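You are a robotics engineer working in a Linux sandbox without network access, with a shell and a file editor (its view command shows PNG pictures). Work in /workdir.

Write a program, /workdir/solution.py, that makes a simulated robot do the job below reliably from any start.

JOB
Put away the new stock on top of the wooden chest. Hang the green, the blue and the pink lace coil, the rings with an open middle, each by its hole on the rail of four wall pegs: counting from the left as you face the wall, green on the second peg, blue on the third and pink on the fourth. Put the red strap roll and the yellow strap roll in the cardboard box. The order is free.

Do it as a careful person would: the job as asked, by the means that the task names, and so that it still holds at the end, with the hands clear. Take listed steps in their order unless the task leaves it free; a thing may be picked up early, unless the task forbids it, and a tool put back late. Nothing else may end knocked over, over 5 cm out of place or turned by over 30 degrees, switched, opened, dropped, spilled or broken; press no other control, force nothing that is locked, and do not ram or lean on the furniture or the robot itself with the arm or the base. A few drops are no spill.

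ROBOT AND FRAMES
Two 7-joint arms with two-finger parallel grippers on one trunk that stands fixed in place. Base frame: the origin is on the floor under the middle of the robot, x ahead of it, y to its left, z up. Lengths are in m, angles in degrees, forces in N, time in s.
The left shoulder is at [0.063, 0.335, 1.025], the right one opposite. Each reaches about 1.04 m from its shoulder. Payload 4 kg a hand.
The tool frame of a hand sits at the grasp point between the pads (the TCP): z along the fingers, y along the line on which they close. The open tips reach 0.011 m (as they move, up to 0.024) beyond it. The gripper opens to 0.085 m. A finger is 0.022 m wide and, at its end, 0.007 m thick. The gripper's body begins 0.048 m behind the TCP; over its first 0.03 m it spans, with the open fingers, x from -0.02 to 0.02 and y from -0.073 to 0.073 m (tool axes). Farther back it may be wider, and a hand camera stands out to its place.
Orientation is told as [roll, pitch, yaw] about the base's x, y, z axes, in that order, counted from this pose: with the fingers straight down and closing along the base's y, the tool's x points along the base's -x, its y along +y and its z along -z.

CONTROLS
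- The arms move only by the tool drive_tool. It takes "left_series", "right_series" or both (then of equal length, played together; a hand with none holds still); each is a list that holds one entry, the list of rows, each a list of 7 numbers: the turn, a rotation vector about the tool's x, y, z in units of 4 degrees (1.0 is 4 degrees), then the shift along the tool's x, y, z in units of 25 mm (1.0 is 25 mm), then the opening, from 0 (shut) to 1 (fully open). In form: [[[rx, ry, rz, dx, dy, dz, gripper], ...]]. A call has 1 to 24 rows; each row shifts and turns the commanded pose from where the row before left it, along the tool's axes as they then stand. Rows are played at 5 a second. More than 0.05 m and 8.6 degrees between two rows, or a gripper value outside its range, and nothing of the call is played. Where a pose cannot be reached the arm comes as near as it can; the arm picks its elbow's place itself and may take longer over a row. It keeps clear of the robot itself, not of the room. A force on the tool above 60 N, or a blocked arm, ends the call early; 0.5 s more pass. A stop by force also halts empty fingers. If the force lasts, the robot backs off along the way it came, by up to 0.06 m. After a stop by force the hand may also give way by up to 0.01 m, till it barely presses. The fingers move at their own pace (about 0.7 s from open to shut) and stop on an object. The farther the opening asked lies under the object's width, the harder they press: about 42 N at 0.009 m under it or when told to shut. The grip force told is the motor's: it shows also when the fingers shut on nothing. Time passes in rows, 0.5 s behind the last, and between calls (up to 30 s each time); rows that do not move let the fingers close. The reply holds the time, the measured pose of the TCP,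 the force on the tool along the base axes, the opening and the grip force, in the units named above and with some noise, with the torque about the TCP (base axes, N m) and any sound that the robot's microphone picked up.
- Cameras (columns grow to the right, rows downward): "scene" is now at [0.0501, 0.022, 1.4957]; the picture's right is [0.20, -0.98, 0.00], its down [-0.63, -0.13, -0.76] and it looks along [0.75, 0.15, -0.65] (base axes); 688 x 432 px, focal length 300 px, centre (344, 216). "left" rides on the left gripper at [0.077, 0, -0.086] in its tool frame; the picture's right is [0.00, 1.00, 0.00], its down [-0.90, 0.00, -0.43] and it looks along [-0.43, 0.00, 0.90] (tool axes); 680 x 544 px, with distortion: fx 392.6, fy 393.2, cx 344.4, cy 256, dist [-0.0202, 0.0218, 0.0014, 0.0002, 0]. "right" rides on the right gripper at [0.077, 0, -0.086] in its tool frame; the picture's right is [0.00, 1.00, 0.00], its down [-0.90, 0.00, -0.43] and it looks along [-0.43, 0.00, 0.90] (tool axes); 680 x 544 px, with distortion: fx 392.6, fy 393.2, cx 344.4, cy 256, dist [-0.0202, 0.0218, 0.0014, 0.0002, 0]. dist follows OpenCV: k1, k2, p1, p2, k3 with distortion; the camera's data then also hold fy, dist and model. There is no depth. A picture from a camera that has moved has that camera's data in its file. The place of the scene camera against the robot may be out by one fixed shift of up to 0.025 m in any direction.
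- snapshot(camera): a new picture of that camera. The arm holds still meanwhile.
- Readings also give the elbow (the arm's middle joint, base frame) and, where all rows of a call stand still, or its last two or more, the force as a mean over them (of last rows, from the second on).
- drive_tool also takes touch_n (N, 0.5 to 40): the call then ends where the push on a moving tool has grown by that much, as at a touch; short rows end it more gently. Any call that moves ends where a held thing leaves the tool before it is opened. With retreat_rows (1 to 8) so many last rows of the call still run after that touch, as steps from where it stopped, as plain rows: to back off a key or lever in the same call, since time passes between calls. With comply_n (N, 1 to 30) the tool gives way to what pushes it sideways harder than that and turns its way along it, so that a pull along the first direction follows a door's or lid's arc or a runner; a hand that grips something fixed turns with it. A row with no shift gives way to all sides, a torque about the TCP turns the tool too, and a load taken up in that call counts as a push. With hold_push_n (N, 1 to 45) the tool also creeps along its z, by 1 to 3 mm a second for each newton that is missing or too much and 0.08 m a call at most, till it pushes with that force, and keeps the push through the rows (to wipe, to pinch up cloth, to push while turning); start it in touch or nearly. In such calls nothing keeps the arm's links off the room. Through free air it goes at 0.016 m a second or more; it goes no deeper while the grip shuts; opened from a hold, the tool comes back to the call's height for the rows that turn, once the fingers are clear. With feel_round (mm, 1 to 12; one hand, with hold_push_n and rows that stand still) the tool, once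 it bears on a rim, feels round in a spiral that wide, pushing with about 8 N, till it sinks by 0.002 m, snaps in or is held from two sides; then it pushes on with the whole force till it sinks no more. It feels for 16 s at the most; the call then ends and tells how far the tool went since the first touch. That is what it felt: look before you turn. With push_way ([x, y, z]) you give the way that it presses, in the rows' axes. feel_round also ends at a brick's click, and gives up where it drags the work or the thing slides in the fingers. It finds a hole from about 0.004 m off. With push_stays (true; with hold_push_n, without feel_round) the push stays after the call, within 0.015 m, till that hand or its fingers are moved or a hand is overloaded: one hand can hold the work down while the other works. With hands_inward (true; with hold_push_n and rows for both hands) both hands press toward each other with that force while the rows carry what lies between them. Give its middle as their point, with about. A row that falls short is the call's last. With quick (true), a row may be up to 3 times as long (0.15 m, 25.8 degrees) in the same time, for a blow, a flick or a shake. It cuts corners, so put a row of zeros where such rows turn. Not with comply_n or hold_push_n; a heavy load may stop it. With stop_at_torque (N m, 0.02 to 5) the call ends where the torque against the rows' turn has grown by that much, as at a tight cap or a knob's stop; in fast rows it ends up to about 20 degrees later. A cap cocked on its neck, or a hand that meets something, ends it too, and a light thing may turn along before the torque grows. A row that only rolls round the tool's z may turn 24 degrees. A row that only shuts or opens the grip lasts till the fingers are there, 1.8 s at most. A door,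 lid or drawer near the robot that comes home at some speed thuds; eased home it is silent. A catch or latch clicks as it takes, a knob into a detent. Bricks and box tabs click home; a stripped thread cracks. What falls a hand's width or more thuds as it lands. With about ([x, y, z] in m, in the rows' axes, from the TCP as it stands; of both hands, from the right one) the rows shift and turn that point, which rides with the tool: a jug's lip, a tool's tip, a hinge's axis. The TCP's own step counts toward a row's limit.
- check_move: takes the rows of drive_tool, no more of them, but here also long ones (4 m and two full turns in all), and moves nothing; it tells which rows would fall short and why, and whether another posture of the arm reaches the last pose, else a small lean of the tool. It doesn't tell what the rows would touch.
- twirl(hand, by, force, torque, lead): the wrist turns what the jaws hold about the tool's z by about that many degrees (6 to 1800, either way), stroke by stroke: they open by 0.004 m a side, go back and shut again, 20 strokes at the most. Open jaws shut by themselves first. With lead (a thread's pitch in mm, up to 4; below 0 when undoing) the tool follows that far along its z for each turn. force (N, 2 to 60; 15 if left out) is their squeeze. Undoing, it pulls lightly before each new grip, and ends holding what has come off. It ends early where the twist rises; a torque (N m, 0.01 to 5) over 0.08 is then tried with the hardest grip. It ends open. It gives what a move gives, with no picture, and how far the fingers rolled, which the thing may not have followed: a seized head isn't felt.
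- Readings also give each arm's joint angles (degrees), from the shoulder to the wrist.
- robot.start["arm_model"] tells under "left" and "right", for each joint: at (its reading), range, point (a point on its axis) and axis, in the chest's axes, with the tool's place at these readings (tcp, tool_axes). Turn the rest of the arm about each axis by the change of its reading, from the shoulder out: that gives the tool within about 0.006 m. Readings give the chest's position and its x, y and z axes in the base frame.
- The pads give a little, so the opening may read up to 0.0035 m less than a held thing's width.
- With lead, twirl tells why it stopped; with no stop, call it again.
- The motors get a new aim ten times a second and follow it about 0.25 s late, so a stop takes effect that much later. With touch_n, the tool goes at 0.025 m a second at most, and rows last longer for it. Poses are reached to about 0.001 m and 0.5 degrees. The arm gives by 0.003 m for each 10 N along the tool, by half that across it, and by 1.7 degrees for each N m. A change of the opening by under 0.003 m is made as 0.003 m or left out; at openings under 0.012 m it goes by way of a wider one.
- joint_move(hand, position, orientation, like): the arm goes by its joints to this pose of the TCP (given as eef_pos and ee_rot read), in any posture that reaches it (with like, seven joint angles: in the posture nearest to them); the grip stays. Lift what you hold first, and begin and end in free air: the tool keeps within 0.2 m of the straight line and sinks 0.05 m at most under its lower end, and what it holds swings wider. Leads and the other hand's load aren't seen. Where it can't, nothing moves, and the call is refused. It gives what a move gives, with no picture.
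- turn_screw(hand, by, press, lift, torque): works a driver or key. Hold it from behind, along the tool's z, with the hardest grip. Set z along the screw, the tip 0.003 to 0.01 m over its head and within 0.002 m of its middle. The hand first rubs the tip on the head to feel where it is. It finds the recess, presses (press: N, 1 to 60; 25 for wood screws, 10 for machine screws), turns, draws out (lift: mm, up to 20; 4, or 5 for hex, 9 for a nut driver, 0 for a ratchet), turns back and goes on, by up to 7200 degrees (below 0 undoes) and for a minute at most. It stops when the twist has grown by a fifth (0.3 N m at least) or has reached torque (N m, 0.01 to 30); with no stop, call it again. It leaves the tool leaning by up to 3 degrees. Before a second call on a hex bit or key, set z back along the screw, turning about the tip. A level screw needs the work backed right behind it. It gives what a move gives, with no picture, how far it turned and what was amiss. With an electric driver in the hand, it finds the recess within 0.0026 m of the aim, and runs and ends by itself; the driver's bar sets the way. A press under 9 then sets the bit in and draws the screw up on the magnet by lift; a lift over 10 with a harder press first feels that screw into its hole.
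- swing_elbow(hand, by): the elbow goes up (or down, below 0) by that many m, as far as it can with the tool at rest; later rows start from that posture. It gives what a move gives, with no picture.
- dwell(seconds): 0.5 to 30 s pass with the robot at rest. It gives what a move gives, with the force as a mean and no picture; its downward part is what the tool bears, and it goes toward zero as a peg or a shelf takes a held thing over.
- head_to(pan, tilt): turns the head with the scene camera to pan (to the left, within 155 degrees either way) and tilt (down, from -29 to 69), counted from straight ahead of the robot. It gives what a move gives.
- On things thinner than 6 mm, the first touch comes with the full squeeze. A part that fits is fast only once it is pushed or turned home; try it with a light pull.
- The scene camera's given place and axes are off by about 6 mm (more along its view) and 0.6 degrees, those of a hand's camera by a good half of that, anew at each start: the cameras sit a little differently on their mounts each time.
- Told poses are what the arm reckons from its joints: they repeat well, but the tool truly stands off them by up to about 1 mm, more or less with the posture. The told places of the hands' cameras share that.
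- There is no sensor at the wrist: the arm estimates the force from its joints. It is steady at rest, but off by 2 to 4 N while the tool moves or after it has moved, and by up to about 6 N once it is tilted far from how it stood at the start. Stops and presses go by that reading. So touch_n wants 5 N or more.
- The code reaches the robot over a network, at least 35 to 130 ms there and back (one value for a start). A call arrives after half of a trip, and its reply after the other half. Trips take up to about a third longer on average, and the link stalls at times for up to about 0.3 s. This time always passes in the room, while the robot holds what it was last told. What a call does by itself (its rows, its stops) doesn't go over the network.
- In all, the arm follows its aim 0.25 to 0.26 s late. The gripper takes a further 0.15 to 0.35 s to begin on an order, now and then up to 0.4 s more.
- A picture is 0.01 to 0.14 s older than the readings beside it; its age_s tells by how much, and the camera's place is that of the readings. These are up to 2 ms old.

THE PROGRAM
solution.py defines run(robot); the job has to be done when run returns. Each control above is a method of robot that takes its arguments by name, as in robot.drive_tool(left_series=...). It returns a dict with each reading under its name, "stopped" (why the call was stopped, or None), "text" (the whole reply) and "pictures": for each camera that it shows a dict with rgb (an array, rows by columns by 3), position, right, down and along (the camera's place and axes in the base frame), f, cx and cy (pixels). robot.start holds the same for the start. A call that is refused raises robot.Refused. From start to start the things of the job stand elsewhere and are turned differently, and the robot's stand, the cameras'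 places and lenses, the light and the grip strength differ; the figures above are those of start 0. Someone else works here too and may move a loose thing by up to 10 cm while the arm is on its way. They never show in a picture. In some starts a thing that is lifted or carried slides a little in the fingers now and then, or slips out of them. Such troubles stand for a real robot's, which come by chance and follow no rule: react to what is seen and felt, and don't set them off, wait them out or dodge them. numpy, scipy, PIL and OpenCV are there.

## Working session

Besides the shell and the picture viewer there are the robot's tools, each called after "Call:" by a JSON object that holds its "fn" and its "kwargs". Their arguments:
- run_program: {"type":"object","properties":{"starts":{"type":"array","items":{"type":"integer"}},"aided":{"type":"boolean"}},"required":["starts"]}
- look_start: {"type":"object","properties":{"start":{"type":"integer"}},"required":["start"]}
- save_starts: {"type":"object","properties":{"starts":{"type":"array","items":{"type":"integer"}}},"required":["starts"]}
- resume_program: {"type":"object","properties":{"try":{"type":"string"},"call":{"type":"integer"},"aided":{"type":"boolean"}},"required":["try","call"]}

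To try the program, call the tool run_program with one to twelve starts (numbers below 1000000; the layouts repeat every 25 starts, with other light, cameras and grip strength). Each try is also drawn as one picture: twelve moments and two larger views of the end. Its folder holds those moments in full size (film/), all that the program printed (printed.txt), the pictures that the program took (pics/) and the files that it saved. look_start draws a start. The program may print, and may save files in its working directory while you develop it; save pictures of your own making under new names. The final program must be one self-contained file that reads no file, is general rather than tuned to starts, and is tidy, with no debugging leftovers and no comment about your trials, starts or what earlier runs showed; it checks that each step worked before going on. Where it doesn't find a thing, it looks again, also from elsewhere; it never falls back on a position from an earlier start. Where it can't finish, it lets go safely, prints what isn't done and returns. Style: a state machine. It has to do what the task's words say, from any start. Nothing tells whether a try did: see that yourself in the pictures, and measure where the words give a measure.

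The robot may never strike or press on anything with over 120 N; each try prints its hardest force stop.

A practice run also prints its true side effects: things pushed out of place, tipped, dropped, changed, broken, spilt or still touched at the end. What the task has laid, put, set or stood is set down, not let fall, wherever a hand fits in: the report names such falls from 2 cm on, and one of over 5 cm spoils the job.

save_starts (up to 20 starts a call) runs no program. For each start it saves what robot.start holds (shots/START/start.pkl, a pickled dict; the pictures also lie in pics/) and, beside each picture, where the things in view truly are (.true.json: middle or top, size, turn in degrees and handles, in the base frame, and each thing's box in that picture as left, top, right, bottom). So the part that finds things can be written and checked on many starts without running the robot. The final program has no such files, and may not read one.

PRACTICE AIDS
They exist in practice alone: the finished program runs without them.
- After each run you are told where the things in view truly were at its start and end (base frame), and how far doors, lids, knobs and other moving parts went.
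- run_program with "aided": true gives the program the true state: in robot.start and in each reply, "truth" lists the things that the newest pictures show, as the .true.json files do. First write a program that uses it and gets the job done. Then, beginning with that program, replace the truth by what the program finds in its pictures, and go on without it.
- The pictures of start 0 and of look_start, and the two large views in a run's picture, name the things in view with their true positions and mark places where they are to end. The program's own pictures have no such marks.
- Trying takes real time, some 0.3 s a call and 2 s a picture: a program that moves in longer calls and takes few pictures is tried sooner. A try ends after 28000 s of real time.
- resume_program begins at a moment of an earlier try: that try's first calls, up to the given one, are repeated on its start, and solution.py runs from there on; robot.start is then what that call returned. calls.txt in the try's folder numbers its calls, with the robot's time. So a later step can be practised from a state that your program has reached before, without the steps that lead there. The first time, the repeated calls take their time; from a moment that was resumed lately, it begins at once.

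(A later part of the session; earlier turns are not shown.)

View /tmp/m.png

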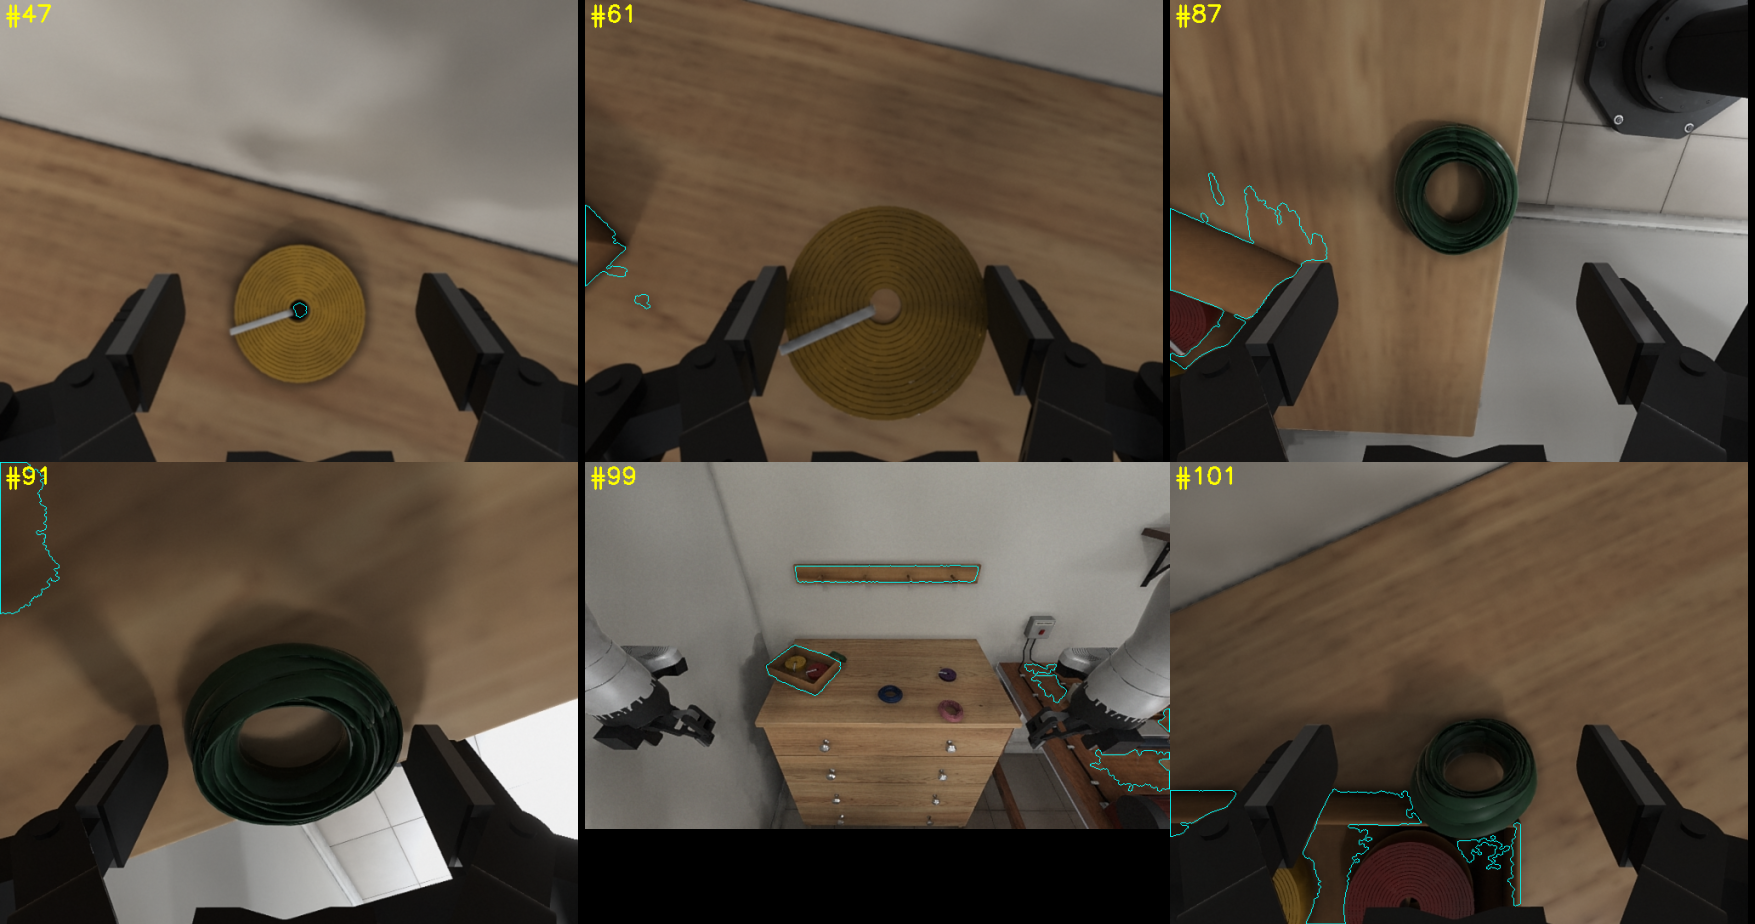

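```bash
cd /workdir && ls dev runs && wc -l dev/p*.py && cat dev/p0_head.py
```

```text
dev:
base.py
blobs.pkl
build.sh
cal.pkl
data.py
dbg.py
exp2.py
geo.py
lg.py
mk_blobs.py
mont.py
old
p0_head.py
p1_vision.py
p2_room.py
p3_job.py
pics.py
replay.py
t_box.py
t_fit.py
t_hand.py
t_plan.py
t_shape.py
t_truecal.py
t_vis.py
truecal.pkl
truths.pkl
vis.py

runs:
002_start1
003_start0
004_start1
005_start1
006_start1
007_start1
008_start0
008_start1
008_start10
008_start11
008_start2
008_start3
008_start4
008_start5
008_start6
008_start7
008_start8
008_start9
009_start4
010_start4
011_start4
012_start4
013_start0
013_start5
  249 dev/p0_head.py
  365 dev/p1_vision.py
  480 dev/p2_room.py
  372 dev/p3_job.py
   12 dev/pics.py
 1478 total
"""Hang three lace coils on their wall pegs and put two strap rolls in the box.

Job is a state machine. It measures the chest's top and the pegs, and then
handles one thing at a time: survey, aim, grasp, and then hang it, box it or set
it down where a better grasp can be had. What is done is read from pictures.

Lengths are in metres, angles in degrees and forces in newtons.
"""

import itertools
from collections import Counter
from contextlib import suppress
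from dataclasses import dataclass, replace
from enum import Enum, auto

import cv2
import numpy as np
from scipy.ndimage import map_coordinates
from scipy.spatial.transform import Rotation

# ------------------------------------------------------------------- the job

PEG_OF = {"green": 1, "blue": 2, "pink": 3}  # counted from 0, from the left
ROLLS = ("red", "yellow")
STOCK = (*ROLLS, *PEG_OF)

# Half length, half width and half height of each thing.
SHAPES = {
    "box": (0.1100, 0.0750, 0.025),
    "green": (0.0385, 0.0340, 0.011),
    "blue": (0.0415, 0.0372, 0.011),
    "pink": (0.0422, 0.0383, 0.011),
    "red": (0.0375, 0.0375, 0.009),
    "yellow": (0.0375, 0.0375, 0.009),
    "purple": (0.0310, 0.0310, 0.006),
}
# A coil is a low cone, widest at a ridge this high over its underside.
RIDGE = 0.006
# Its side: how far it lies inside the ridge, at heights from the underside to the top.
COIL_SIDE = np.array([(0.003, 0), (0, RIDGE), (0.0055, 0.018), (0.013, 0.0215)])
HOLE_RADIUS = 0.016
CARDBOARD = 0.003  # thickness of the box's walls and floor
CHEST_DEPTH, CHEST_WIDTH = 0.45, 0.80
ELBOW_ROOM = 0.13  # how far the arms may go beyond the chest's ends

PEG_COUNT = 4
PEG_RADIUS = 0.0055
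PEG_REACH = 0.107  # from the wall to a peg's tip
PEG_RISE = 8.0

# Colours as (log R/G, log G/B), counted from the colour of the chest's wood.
TINTS = {
    "wood": (0.0, 0.0),
    "grey": (-0.22, -0.25),
    "box": (0.11, 0.11),
    "green": (-0.62, -0.01),
    "blue": (-0.49, -0.72),
    "pink": (0.27, -0.37),
    "red": (0.64, -0.25),
    "yellow": (0.04, 0.57),
    "purple": (0.15, -0.70),
}

# ----------------------------------------------------------------- the robot

SIDES = {"left": 1, "right": -1}
SHOULDER = np.array([0.06, 0.33, 1.0246])
UPPER_ARM, FOREARM, HAND = 0.4208, 0.3143, 0.3095
JOINT_LOW = np.array([-170, -120, -170, 14, -170, -115, -170])
JOINT_HIGH = np.array([170, 120, 170, 140, 170, 115, 170])
AXES_AT_ZERO = np.diag([-1.0, 1.0, -1.0])  # the tool's, where roll, pitch and yaw read 0
ROW_TURN, ROW_SHIFT, MAX_ROWS = 4, 0.025, 24
MAX_GAP = 0.085
FINGER_HALF_WIDTH = 0.011
CAMERA_IN_TOOL = np.array([0.077, 0.0, -0.086])
CAMERA_AXES = np.array([[0.0, -0.903, -0.430], [1.0, 0.0, 0.0], [0.0, -0.430, 0.903]])

# Balls (x, y, z, radius) that cover the hand and the wrist, in the tool frame.
HAND_BALLS = np.array(
    [(0, y, z, 0.023) for y in (-0.052, -0.026, 0, 0.026, 0.052) for z in (-0.064, -0.088)]
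    + [(0.052, y, -0.148, 0.032) for y in (-0.025, 0.025)]
    + [(0.081, 0, -0.103, 0.027), (-0.033, 0, -0.105, 0.031)]
    + [(0, 0, z, 0.050) for z in (-0.125, -0.165, -0.205)]
    + [(0, 0, -0.255, 0.065), (0, 0, -HAND, 0.080)]
)
# Balls that cover a finger, counted from the middle of the inner edge of its tip.
FINGER_BALLS = np.array(
    [(x, 0.004, z, 0.005) for x in (-0.006, 0.006) for z in (-0.005, -0.013, -0.021, -0.030)]
    + [(0, 0.007, -0.022, 0.008), (0, 0.005, -0.040, 0.014), (0, 0.014, -0.055, 0.016)]
)
FOREARM_RADIUS = 0.06

AHEAD, UP = np.array([1.0, 0.0, 0.0]), np.array([0.0, 0.0, 1.0])
NO_BALLS = np.empty((0, 4))

# --------------------------------------------------------------- how to work

GUARD, GENTLE = 9, 5  # the force that ends a brisk move, and a slow one
HOVER = 0.08  # how high a hand stays over the pose in which it takes or leaves a thing
DESCENT = np.outer((0, 0.3, 0.6, 1), HOVER * UP)
PARK = np.array([0.33, 0.33, 1.10])  # of the left hand, out of the head's view of the chest
TILTS = (0, 10, 20, 30, 40, 50)
TIGHT, ROOMY = 0.0015, 0.012  # the least and the wished-for clearance
RELAY_COST = 12
THREADED = 0.036  # how far beyond the peg's tip a coil is hung
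STAND_OFF = 0.085  # how far back from there the hand lines up
DETOURS = np.array([[0, 0, 0.07], [-0.08, 0, 0], [-0.1, 0, 0.08], [-0.2, 0, 0.1]])
MISFIT = 0.0038  # the worst match of an outline that still counts as the thing
MAX_TRIES, MAX_SETBACKS = 10, 40

# Places for a hand's camera; the later ones serve when the first has not been enough.
# Ahead, aside, up and the hand's tilt, in the base frame:
OVERVIEWS = ((0.425, 0.255, 1.33, 55), (0.385, 0.19, 1.33, 60), (0.465, 0.205, 1.33, 50))
# Back and up from the rail:
PEG_VIEWS = ((0.35, 0.305), (0.32, 0.31), (0.37, 0.29))
# Back from the wall, aside, up from the top, and the hand's tilt:
SEARCH_VIEWS = ((0.45, 0.22, 0.46, 55), (0.27, 0.2, 0.42, 45))


class Setback(Exception):
    """A step did not work out."""


# ------------------------------------------------------------------ geometry


def unit(v):
    return v / np.linalg.norm(v, axis=-1, keepdims=True)


def turn(axis, degrees):
    """Rotation matrices about one of the axes "x", "y" or "z"."""
    vectors = np.multiply.outer(np.radians(degrees), np.eye(3)["xyz".index(axis)])
    matrices = Rotation.from_rotvec(vectors.reshape(-1, 3)).as_matrix()
    return matrices.reshape(*np.shape(degrees), 3, 3)


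def hand_axes(heading, tilt):
    """Tool axes with the fingers leaning from straight down toward a heading, camera ahead."""
    return turn("z", heading) @ turn("y", -np.asarray(tilt)) @ np.diag([1.0, -1.0, -1.0])


def turn_between(axes_a, axes_b):
    """The rotation vectors that lead from the first axes to the second, in the first."""
    return Rotation.from_matrix(np.swapaxes(axes_a, -1, -2) @ axes_b).as_rotvec(degrees=True)


def angle_between(axes_a, axes_b):
    return np.linalg.norm(turn_between(axes_a, axes_b), axis=-1)


def bearing(v):
    return np.degrees(np.arctan2(v[..., 1], v[..., 0]))


def grid(*ranges):
    """Every combination of the values, one to a row."""
    return np.array(list(itertools.product(*ranges)), float)


def compass(count):
    """Level unit vectors, evenly spread."""
    return turn("z", np.arange(count) * 360 / count)[:, :, 0]


def on_plane(origin, rays, point, normal=UP):
    """Where rays from an origin meet a plane."""
    return origin + rays * ((point - origin) @ normal / (rays @ normal))[..., None]


def crossing(origins, rays, within):
    """The point where most of the rays meet, or None if no two of them do."""
    origins, rays = np.array(origins), np.array(rays)
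    while len(rays) >= 2:
        across = np.eye(3) - rays[:, :, None] * rays[:, None, :]
        pull = np.einsum("nij,nj->i", across, origins)
        point = np.linalg.lstsq(across.sum(axis=0), pull, rcond=None)[0]
        misses = np.linalg.norm(np.cross(point - origins, rays), axis=1)
        if misses.max() < within:
            return point
        origins, rays = (np.delete(v, misses.argmax(), axis=0) for v in (origins, rays))
    return None


def tip_reach(gap):
    """How far the fingertips stand beyond the TCP: they swing forward as they close."""
    return np.sqrt(0.0575**2 - (gap / 2 - 0.0055) ** 2) - 0.033


def within_limits(joints):
    return ((joints > JOINT_LOW) & (joints < JOINT_HIGH)).all(axis=-1)


def joints_for(side, positions, axes):
    """The elbow-up postures for tool poses; NaN where the arm can't take the pose."""
    sign = SIDES[side]
    span = positions - HAND * axes[..., 2] - SHOULDER * [1, sign, 1]
    length = np.linalg.norm(span, axis=-1)
    cosine = (length**2 - UPPER_ARM**2 - FOREARM**2) / (2 * UPPER_ARM * FOREARM)
    bend = np.arccos(np.clip(cosine, -1, 1))
    sag = np.arctan2(FOREARM * np.sin(bend), UPPER_ARM + FOREARM * np.cos(bend))
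    lift, bend = np.degrees(np.arccos(span[..., 2] / length) - sag), np.degrees(bend)
    forearm = turn("z", bearing(span)) @ turn("y", lift + bend)
    wrist = np.swapaxes(forearm, -1, -2) @ axes @ np.diag([-1.0, -1.0, 1.0])
    twist = (bearing(wrist[..., 2]) + 90) % 180 - 90
    wrist = turn("z", -twist) @ wrist
    pitch = np.degrees(np.arctan2(wrist[..., 0, 2], wrist[..., 2, 2]))
    roll = np.degrees(np.arctan2(wrist[..., 1, 0], wrist[..., 1, 1]))
    joints = [-sign * bearing(span), lift, 0 * lift, bend, sign * twist, pitch, sign * roll]
    joints = np.stack(joints, axis=-1)
    return np.where(within_limits(joints)[..., None], joints, np.nan)


def pose_for(side, joints):
    """The tool's position and axes, and the elbow's position, in these postures."""
    sign = SIDES[side]
    q = np.moveaxis(joints, -1, 0)
    upper = turn("z", -sign * q[0]) @ turn("y", q[1])
    fore = upper @ turn("z", sign * q[2]) @ turn("y", q[3])
    hand = fore @ turn("z", sign * q[4]) @ turn("y", q[5]) @ turn("z", sign * q[6])
    elbow = SHOULDER * [1, sign, 1] + UPPER_ARM * upper[..., 2]
    position = elbow + FOREARM * fore[..., 2] + HAND * hand[..., 2]
    return position, hand @ np.diag([-1.0, -1.0, 1.0]), elbow


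def straight_path(side, start, goal, count):
    """Postures in which the tool goes straight while the wrist's joints turn evenly."""
    joints = np.linspace(start, goal, count)
    line = np.linspace(*pose_for(side, joints[[0, -1]])[0], count)
    nudges = np.eye(7)[[0, 1, 3]]
    for _ in range(6):
        positions = pose_for(side, joints)[0]
        slopes = pose_for(side, joints[:, None] + nudges)[0] - positions[:, None]
        stiffness = slopes @ np.swapaxes(slopes, 1, 2) + 0.002**2 * np.eye(3)
        joints += np.linalg.solve(stiffness, slopes @ (line - positions)[..., None])[..., 0] @ nudges
    return joints


def arm_balls(positions, axes, elbows, gap, held=None):
    """Balls (x, y, z, radius) that cover the arm from its elbow on, and what it holds."""
    finger = FINGER_BALLS + [0, gap / 2, tip_reach(gap), 0]
    parts = [HAND_BALLS, finger, finger * [1, -1, 1, 1], held.balls() if held else NO_BALLS]
    balls = np.concatenate(parts)
    centres = positions[..., None, :] + balls[:, :3] @ np.swapaxes(axes, -1, -2)
    forearm = np.linspace(elbows, positions - HAND * axes[..., 2], 5, endpoint=False, axis=-2)
    centres = np.concatenate([centres, forearm], axis=-2)
    radii = np.append(balls[:, 3], [FOREARM_RADIUS] * 5)
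    return np.insert(centres, 3, radii, axis=-1)
```

```bash
cd /workdir && cat dev/p1_vision.py
```

```text
# ------------------------------------------------------------------ pictures


def disc(size):
    return cv2.getStructuringElement(cv2.MORPH_ELLIPSE, (size, size))


def opened(mask, size):
    """The mask without its parts that are narrower than size pixels."""
    return cv2.morphologyEx(mask.astype(np.uint8), cv2.MORPH_OPEN, disc(size)) > 0


def grown(mask, size):
    return cv2.dilate(mask.astype(np.uint8), disc(size)) > 0


def components(mask, min_area):
    """The largest connected parts of a mask, in order of size."""
    count, index, stats, _ = cv2.connectedComponentsWithStats(mask.astype(np.uint8))
    order = sorted(range(1, count), key=lambda i: -stats[i, cv2.CC_STAT_AREA])
    return [index == i for i in order[:8] if stats[i, cv2.CC_STAT_AREA] >= min_area]


def pixels_of(mask):
    return np.argwhere(mask)[:, ::-1]


def hull_of(mask):
    return cv2.convexHull(pixels_of(mask).astype(np.int32)).reshape(-1, 2)


def log_colour(rgb):
    """Per pixel: the tint, which shade and exposure leave alone, and the log brightness."""
    log = cv2.GaussianBlur(np.log(rgb.astype(np.float32) + 4), (0, 0), 0.9)
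    return log[..., :2] - log[..., 1:], log.mean(axis=2)


def wood_tint(rgb):
    """The wood's tint in this camera, from a picture that shows the chest and the grey room."""
    tints = log_colour(rgb)[0].reshape(-1, 2)
    edges = np.linspace(-0.8, 0.8, 161)
    counts = cv2.GaussianBlur(np.histogram2d(*tints.T, bins=(edges, edges))[0], (0, 0), 2.5)
    to_grey = np.round(-100 * np.array(TINTS["grey"])).astype(int)
    paired = counts * np.roll(counts, to_grey, axis=(0, 1))
    wood = edges[list(np.unravel_index(paired.argmax(), paired.shape))]
    for _ in range(5):
        wood = np.median(tints[np.linalg.norm(tints - wood, axis=1) < 0.07], axis=0)
    return wood


@dataclass
class Blob:
    """A patch of one colour in a picture, with the part of its outline that nothing hides."""

    origin: np.ndarray
    ray: np.ndarray
    pixel: float  # the angle that one pixel spans (radians)
    outline: np.ndarray  # for the box, rays along it; else the normals of planes that touch it
    whole: float  # that part's share


class Camera:
    """The pinhole model of one picture; shift corrects the told place, along the camera's axes."""

    def __init__(self, picture, shift=(0.0, 0.0, 0.0)):
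        told = np.column_stack([picture[key] for key in ("right", "down", "along")])
        self.axes = Rotation.from_matrix(told).as_matrix()
        self.origin = picture["position"] + self.axes @ shift
        self.focal = np.array([picture["f"], picture.get("fy", picture["f"])])
        self.centre = np.array([picture["cx"], picture["cy"]])
        self.pixel = 1 / picture["f"]
        self.dist = np.array(picture.get("dist", np.zeros(5)), float)

    def flat(self, pixels):
        """Pixels as points on the plane one unit ahead of the lens."""
        bent = ((pixels - self.centre) / self.focal).reshape(-1, 1, 2)
        return cv2.undistortPoints(bent, np.eye(3), self.dist).reshape(-1, 2)

    def rays(self, pixels):
        flat = self.flat(pixels)
        return unit(np.column_stack([flat, np.ones(len(flat))]) @ self.axes.T)

    def pixels(self, local):
        """Pixels of points that are given in the camera's own frame."""
        x, y = local[..., 0] / local[..., 2], local[..., 1] / local[..., 2]
        k1, k2, p1, p2, k3 = self.dist
        r2 = x * x + y * y
        radial = 1 + r2 * (k1 + r2 * (k2 + r2 * k3))
        u = x * radial + 2 * p1 * x * y + p2 * (r2 + 2 * x * x)
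        v = y * radial + 2 * p2 * x * y + p1 * (r2 + 2 * y * y)
        return np.stack([u, v], axis=-1) * self.focal + self.centre


def finger_shift(picture):
    """The error in a hand camera's told place, found from the edges of its open finger pads."""
    half, inner, tip = FINGER_HALF_WIDTH, MAX_GAP / 2, tip_reach(MAX_GAP)
    ends = np.array(  # each edge runs with its brighter side on the right
        [
            [[0.010, inner + 0.006, tip - 0.0026], [0.010, inner + 0.001, tip - 0.0026]],
            [[0.004, inner, tip], [-0.004, inner, tip]],
            [[-half, inner, tip - 0.008], [-half, inner, tip - 0.034]],
            [[half, inner + 0.0013, tip - 0.034], [half, inner + 0.0013, tip - 0.008]],
            [[half, inner + 0.006, tip - 0.037], [half, inner + 0.002, tip - 0.037]],
        ]
    )
    ends = np.concatenate([ends, ends[:, ::-1] * [1, -1, 1]])
    local = (np.linspace(ends[:, 0], ends[:, 1], 8, axis=1) - CAMERA_IN_TOOL) @ CAMERA_AXES
    camera, brightness = Camera(picture), log_colour(picture["rgb"])[1]
    brighter = unit(np.diff(camera.pixels(local[:, [0, -1]]), axis=1))[..., ::-1] * [-1, 1]
    shift = np.zeros(3)
    for span, count, width in ((0.014, 21, 3.0), (0.002, 11, 1.5), (0.0004, 7, 1.5)):
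        shifts = shift + grid(*[np.linspace(-span, span, count)] * 3)
        spots = camera.pixels(local - shifts[:, None, None])
        bright, dark = (
            map_coordinates(brightness, (spots + sign * width * brighter).T[::-1], order=1).T
            for sign in (1, -1)
        )
        shift = shifts[np.tanh(bright - dark).sum(axis=(1, 2)).argmax()]
    return shift


class View(Camera):
    """A picture whose pixels are sorted by colour; arms are balls that may hide things."""

    def __init__(self, picture, shift, wood, arms):
        super().__init__(picture, shift)
        tint = log_colour(picture["rgb"])[0]
        self.distance = {
            name: np.linalg.norm(tint - (wood + centre), axis=2) for name, centre in TINTS.items()
        }
        self.nearest = np.min(list(self.distance.values()), axis=0)
        self.cores = {name: opened(self.has(name, 0.25), 3) for name in SHAPES if name != "box"}
        self.arms = arms

    def has(self, name, within):
        return (self.distance[name] <= self.nearest) & (self.distance[name] < within)

    def hidden(self, rays, screens=NO_BALLS):
        """Which rays run into an arm, or into one of these further balls."""
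        balls = np.concatenate([self.arms, screens])
        centres, radii = balls[:, :3] - self.origin, balls[:, 3]
        squares, along = np.sum(centres**2, axis=1), rays @ centres.T
        hit = (along > 0) & (squares - along**2 < (radii + 0.002) ** 2) & (squares > radii**2)
        return hit.any(axis=1)

    def blobs(self, name, screens=NO_BALLS):
        """The patches of a thing's colour, largest first."""
        covered = np.any([core for other, core in self.cores.items() if other != name], axis=0)
        covered[[0, -1], :] = covered[:, [0, -1]] = True
        covered = grown(covered, 7)
        if name == "box":
            masks = components(opened(self.has(name, 0.12), 5), 150)
            return [self.straight_blob(mask, covered) for mask in masks]
        plain = np.min([self.distance[other] for other in ("wood", "grey", "box")], axis=0)
        patches = components(grown(self.cores[name], 7), 90)
        masks = [patch & (self.distance[name] < plain) for patch in patches]
        return [self.round_blob(mask, covered, screens) for mask in masks]

    def straight_blob(self, mask, covered):
        border = cv2.polylines(np.zeros(mask.shape, np.uint8), [hull_of(mask)], True, 1)
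        spots = pixels_of(border)[::3]
        rays = self.rays(spots)
        free = (grown(mask, 5) & ~covered)[spots[:, 1], spots[:, 0]] & ~self.hidden(rays)
        return Blob(self.origin, unit(rays.mean(axis=0)), self.pixel, rays[free], free.mean())

    def round_blob(self, mask, covered, screens):
        hull, ways = hull_of(mask), compass(48)[:, :2]
        extents = self.flat(hull) @ ways.T
        spots = hull[extents.argmax(axis=0)]
        rays = self.rays(spots)
        free = ~covered[spots[:, 1], spots[:, 0]] & ~self.hidden(rays, screens)
        normals = unit(np.column_stack([ways, -extents.max(axis=0)]) @ self.axes.T)
        return Blob(self.origin, unit(rays.mean(axis=0)), self.pixel, normals[free], free.mean())

    def chest_back(self, top):
        """The middle of the rear edge of the chest's top, which lies at the wall."""
        chest = components(opened(self.has("wood", 0.12), 3), 2000)
        if not chest:
            raise Setback("the chest is not in view")
        columns = np.flatnonzero(chest[0].any(axis=0))
        edge = np.column_stack([columns, chest[0][:, columns].argmax(axis=0)])
        points = on_plane(self.origin, self.rays(edge), UP * top)
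        return np.median(points[points[:, 0] > np.percentile(points[:, 0], 60) - 0.03], axis=0)

    def rail_mask(self, back):
        """The rail with its pegs: the wood on the wall above the chest's rear edge."""
        wooden = opened(self.distance["wood"] < self.distance["grey"], 3)
        points = on_plane(self.origin, self.rays(pixels_of(wooden)), back, AHEAD)
        _, left, height = (points - back).T
        wooden[wooden] = (height > 0.09) & (np.abs(left) < CHEST_WIDTH / 2 + 0.1)
        parts = components(wooden, 500)
        if not parts:
            raise Setback("the rail is not in view")
        return parts[0]

    def rail_middle(self, top):
        back = self.chest_back(top)
        points = on_plane(self.origin, self.rays(pixels_of(self.rail_mask(back))), back, AHEAD)
        return np.percentile(points, (2, 98), axis=0).mean(axis=0)

    def true_origin(self, things):
        """Where the lens really is, going by things whose places are known."""
        centres, rays = [], []
        for thing in things:
            blobs = [] if thing.name == "box" else self.blobs(thing.name)
            if blobs:
                centres.append(thing.centre)
                rays.append(max(blobs, key=lambda blob: blob.ray @ (thing.centre - self.origin)).ray)
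        origin = crossing(centres, rays, 0.008) if len(rays) > 2 else None
        if origin is None or np.linalg.norm(origin - self.origin) > 0.07:
            raise Setback("the head's picture doesn't match the hands'")
        return origin

    def peg_rays(self, back):
        """Rays to the tips of the pegs, in a view from above where they stand out of the rail."""
        rail = self.rail_mask(back)
        board = grown(opened(rail, 23), 5)
        outside = cv2.distanceTransform((~board).astype(np.uint8), cv2.DIST_L2, 5)
        inside = cv2.distanceTransform(rail.astype(np.uint8), cv2.DIST_L2, 5)
        rays = []
        for peg in components(rail & ~board, 60):
            spots, lengths, radius = pixels_of(peg), outside[peg], inside[peg].max()
            if lengths.max() > 2 * radius and not (peg[:, [0, -1]].any() or peg[[0, -1]].any()):
                rays.append(self.rays(spots[lengths > lengths.max() - 1.6 * radius].mean(axis=0))[0])
        return [ray for ray in rays if not self.hidden(ray[None])[0]]


def top_height(views):
    """The height of the chest's top, from the things on it that several views show."""
    heights = []
    for name in STOCK:
        blobs = [blob for view in views for blob in view.blobs(name)[:1] if blob.whole > 0.8]
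        centre = crossing([blob.origin for blob in blobs], [blob.ray for blob in blobs], 0.006)
        heights += [] if centre is None else [centre[2] - SHAPES[name][2]]
    if len(heights) < 2 or np.ptp(heights) > 0.03:
        raise Setback("the things on the chest are not clearly seen")
    return np.percentile(heights, 75)


# -------------------------------------------------------------------- things


@dataclass
class Thing:
    """A thing of known shape at a pose; its z axis points from its underside to its top."""

    name: str
    centre: np.ndarray
    axes: np.ndarray
    misfit: float = 0.0  # the mean gap between its outline and that in the picture
    doubt: float = 0.0  # how far its told place may be out

    @property
    def half(self):
        return np.array(SHAPES[self.name])

    @property
    def lean(self):
        return np.degrees(np.arccos(min(1.0, abs(self.axes[2, 2]))))

    @property
    def is_plausible(self):
        """Whether it fits as well as the picture's grain lets one expect."""
        return self.misfit < (min(0.001 + self.doubt / 5, MISFIT) if self.name == "box" else MISFIT)

    def local(self, points):
        return (points - self.centre) @ self.axes

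    def in_tool(self, position, axes):
        return Thing(self.name, (self.centre - position) @ axes, axes.T @ self.axes)

    def in_base(self, position, axes):
        return Thing(self.name, position + axes @ self.centre, axes @ self.axes)

    def balls(self):
        """Balls (x, y, z, radius) along its rim."""
        if self.name == "box":
            ways = compass(160)
            rim, radius = (ways / np.abs(ways).max(axis=1, keepdims=True) + UP) * self.half, 0.006
        else:
            rim, radius = compass(15) * (self.half - self.half[2]), self.half[2]
        return np.column_stack([self.centre + rim @ self.axes.T, np.full(len(rim), radius)])

    def extent(self, directions):
        """How far it reaches from its centre along unit directions."""
        length, width, height = self.half
        if self.name == "box":
            return np.abs(directions @ self.axes) @ self.half
        x, y, z = np.moveaxis(directions @ self.axes, -1, 0)[..., None]
        insets, levels = COIL_SIDE.T if self.name in PEG_OF else (0, np.array([0, 2 * height]))
        reach = np.hypot(x * (length - insets), y * (width - insets)) + z * (levels - height)
        return reach.max(axis=-1)

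    def offset(self, other):
        """How far its outline lies from that of another pose of it."""
        ways = compass(24)
        shift = ways @ (self.centre - other.centre)
        return np.abs(shift + self.extent(ways) - other.extent(ways)).max()

    def overhang(self, blob):
        """How far it stands out beyond each part of a blob's outline."""
        if self.name != "box":
            return blob.outline @ (self.centre - blob.origin) + self.extent(blob.outline)
        normals = unit(np.cross(blob.outline[:, None], self.axes.T))
        return (self.extent(normals) - np.abs(normals @ (self.centre - blob.origin))).min(axis=1)

    def fitted(self, blob, shifts, turns, frame=np.eye(3)):
        """The nearby pose whose outline best matches a blob's.

        shifts and turns tell by how much it may move along and about the axes of frame.
        """
        if len(blob.outline) < 10:
            return replace(self, misfit=np.inf)
        pixel = blob.pixel * np.linalg.norm(self.centre - blob.origin)
        scale = np.array([*shifts, *np.radians(turns), 0.5])  # the last is the blur, in pixels

        def moved(x):
            shift, rotation = (x * scale)[:6].reshape(2, 3) @ frame.T
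            axes = Rotation.from_rotvec(rotation).as_matrix() @ self.axes
            return Thing(self.name, self.centre + shift, axes)

        def gaps(x):
            return moved(x).overhang(blob) - pixel * (1 + x[6] * scale[6])

        x = np.zeros(7)
        for noise in (0.03, 0.02, 0.01, 0.005, 0.003, 0.002, 0.0015, 0.0015, 0.0015):
            gap = gaps(x)
            slopes = np.column_stack([(gaps(x + 1e-3 * step) - gap) / 1e-3 for step in np.eye(7)])
            weighted = slopes.T / (noise**2 + gap**2)
            covariance = np.linalg.inv(weighted @ slopes + np.eye(7))
            x = x - covariance @ (weighted @ gap + x)
        strain = 0.0002 * np.maximum(np.abs(x) - 2, 0).sum()
        misfit = np.minimum(np.abs(gaps(x)), 0.006).mean() + strain
        spread = np.linalg.norm((np.sqrt(covariance.diagonal()) * scale)[:2])
        return replace(moved(x), misfit=misfit, doubt=4 * pixel / blob.whole + spread)


def best_fit(things, last=None):
    """The pose that fits best; of those that fit alike, one upright and near the last one known."""

    def score(thing):
        surprise = (thing.axes[2, 2] < 0) + (min(thing.offset(last) / 0.03, 1) if last else 0)
        return thing.misfit + 0.0005 * surprise

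    return min(things, key=score)


def lying(name, blob, floor, last=None):
    """The pose of a thing that lies flat at the height floor and shows as this blob."""
    length, width, height = SHAPES[name]
    centre = on_plane(blob.origin, blob.ray, UP * (floor + height))
    yaws = [0] if length == width else range(0, 180, 45)
    flips = [0, 180] if name in PEG_OF else [0]
    guesses = [Thing(name, centre, turn("z", y) @ turn("x", flip)) for y, flip in grid(yaws, flips)]
    guesses += [last] if last and name == "box" else []
    return best_fit([guess.fitted(blob, (0.05, 0.05, 0.001), (0, 0, 40)) for guess in guesses], last)


def propped(name, blob, floor):
    """The pose of a thing that leans on something, lies on something or stands on edge."""
    centre = on_plane(blob.origin, blob.ray, UP * (floor + 0.03))
    poses = [(0, 0), (0, 180), *grid((0, 90, 180, 270), (35, 145)), *grid(range(0, 360, 60), [90])]
    guesses = [Thing(name, centre, turn("z", way) @ turn("y", lean)) for way, lean in poses]
    return best_fit([guess.fitted(blob, (0.05, 0.05, 0.01), (30, 30, 40)) for guess in guesses])
```

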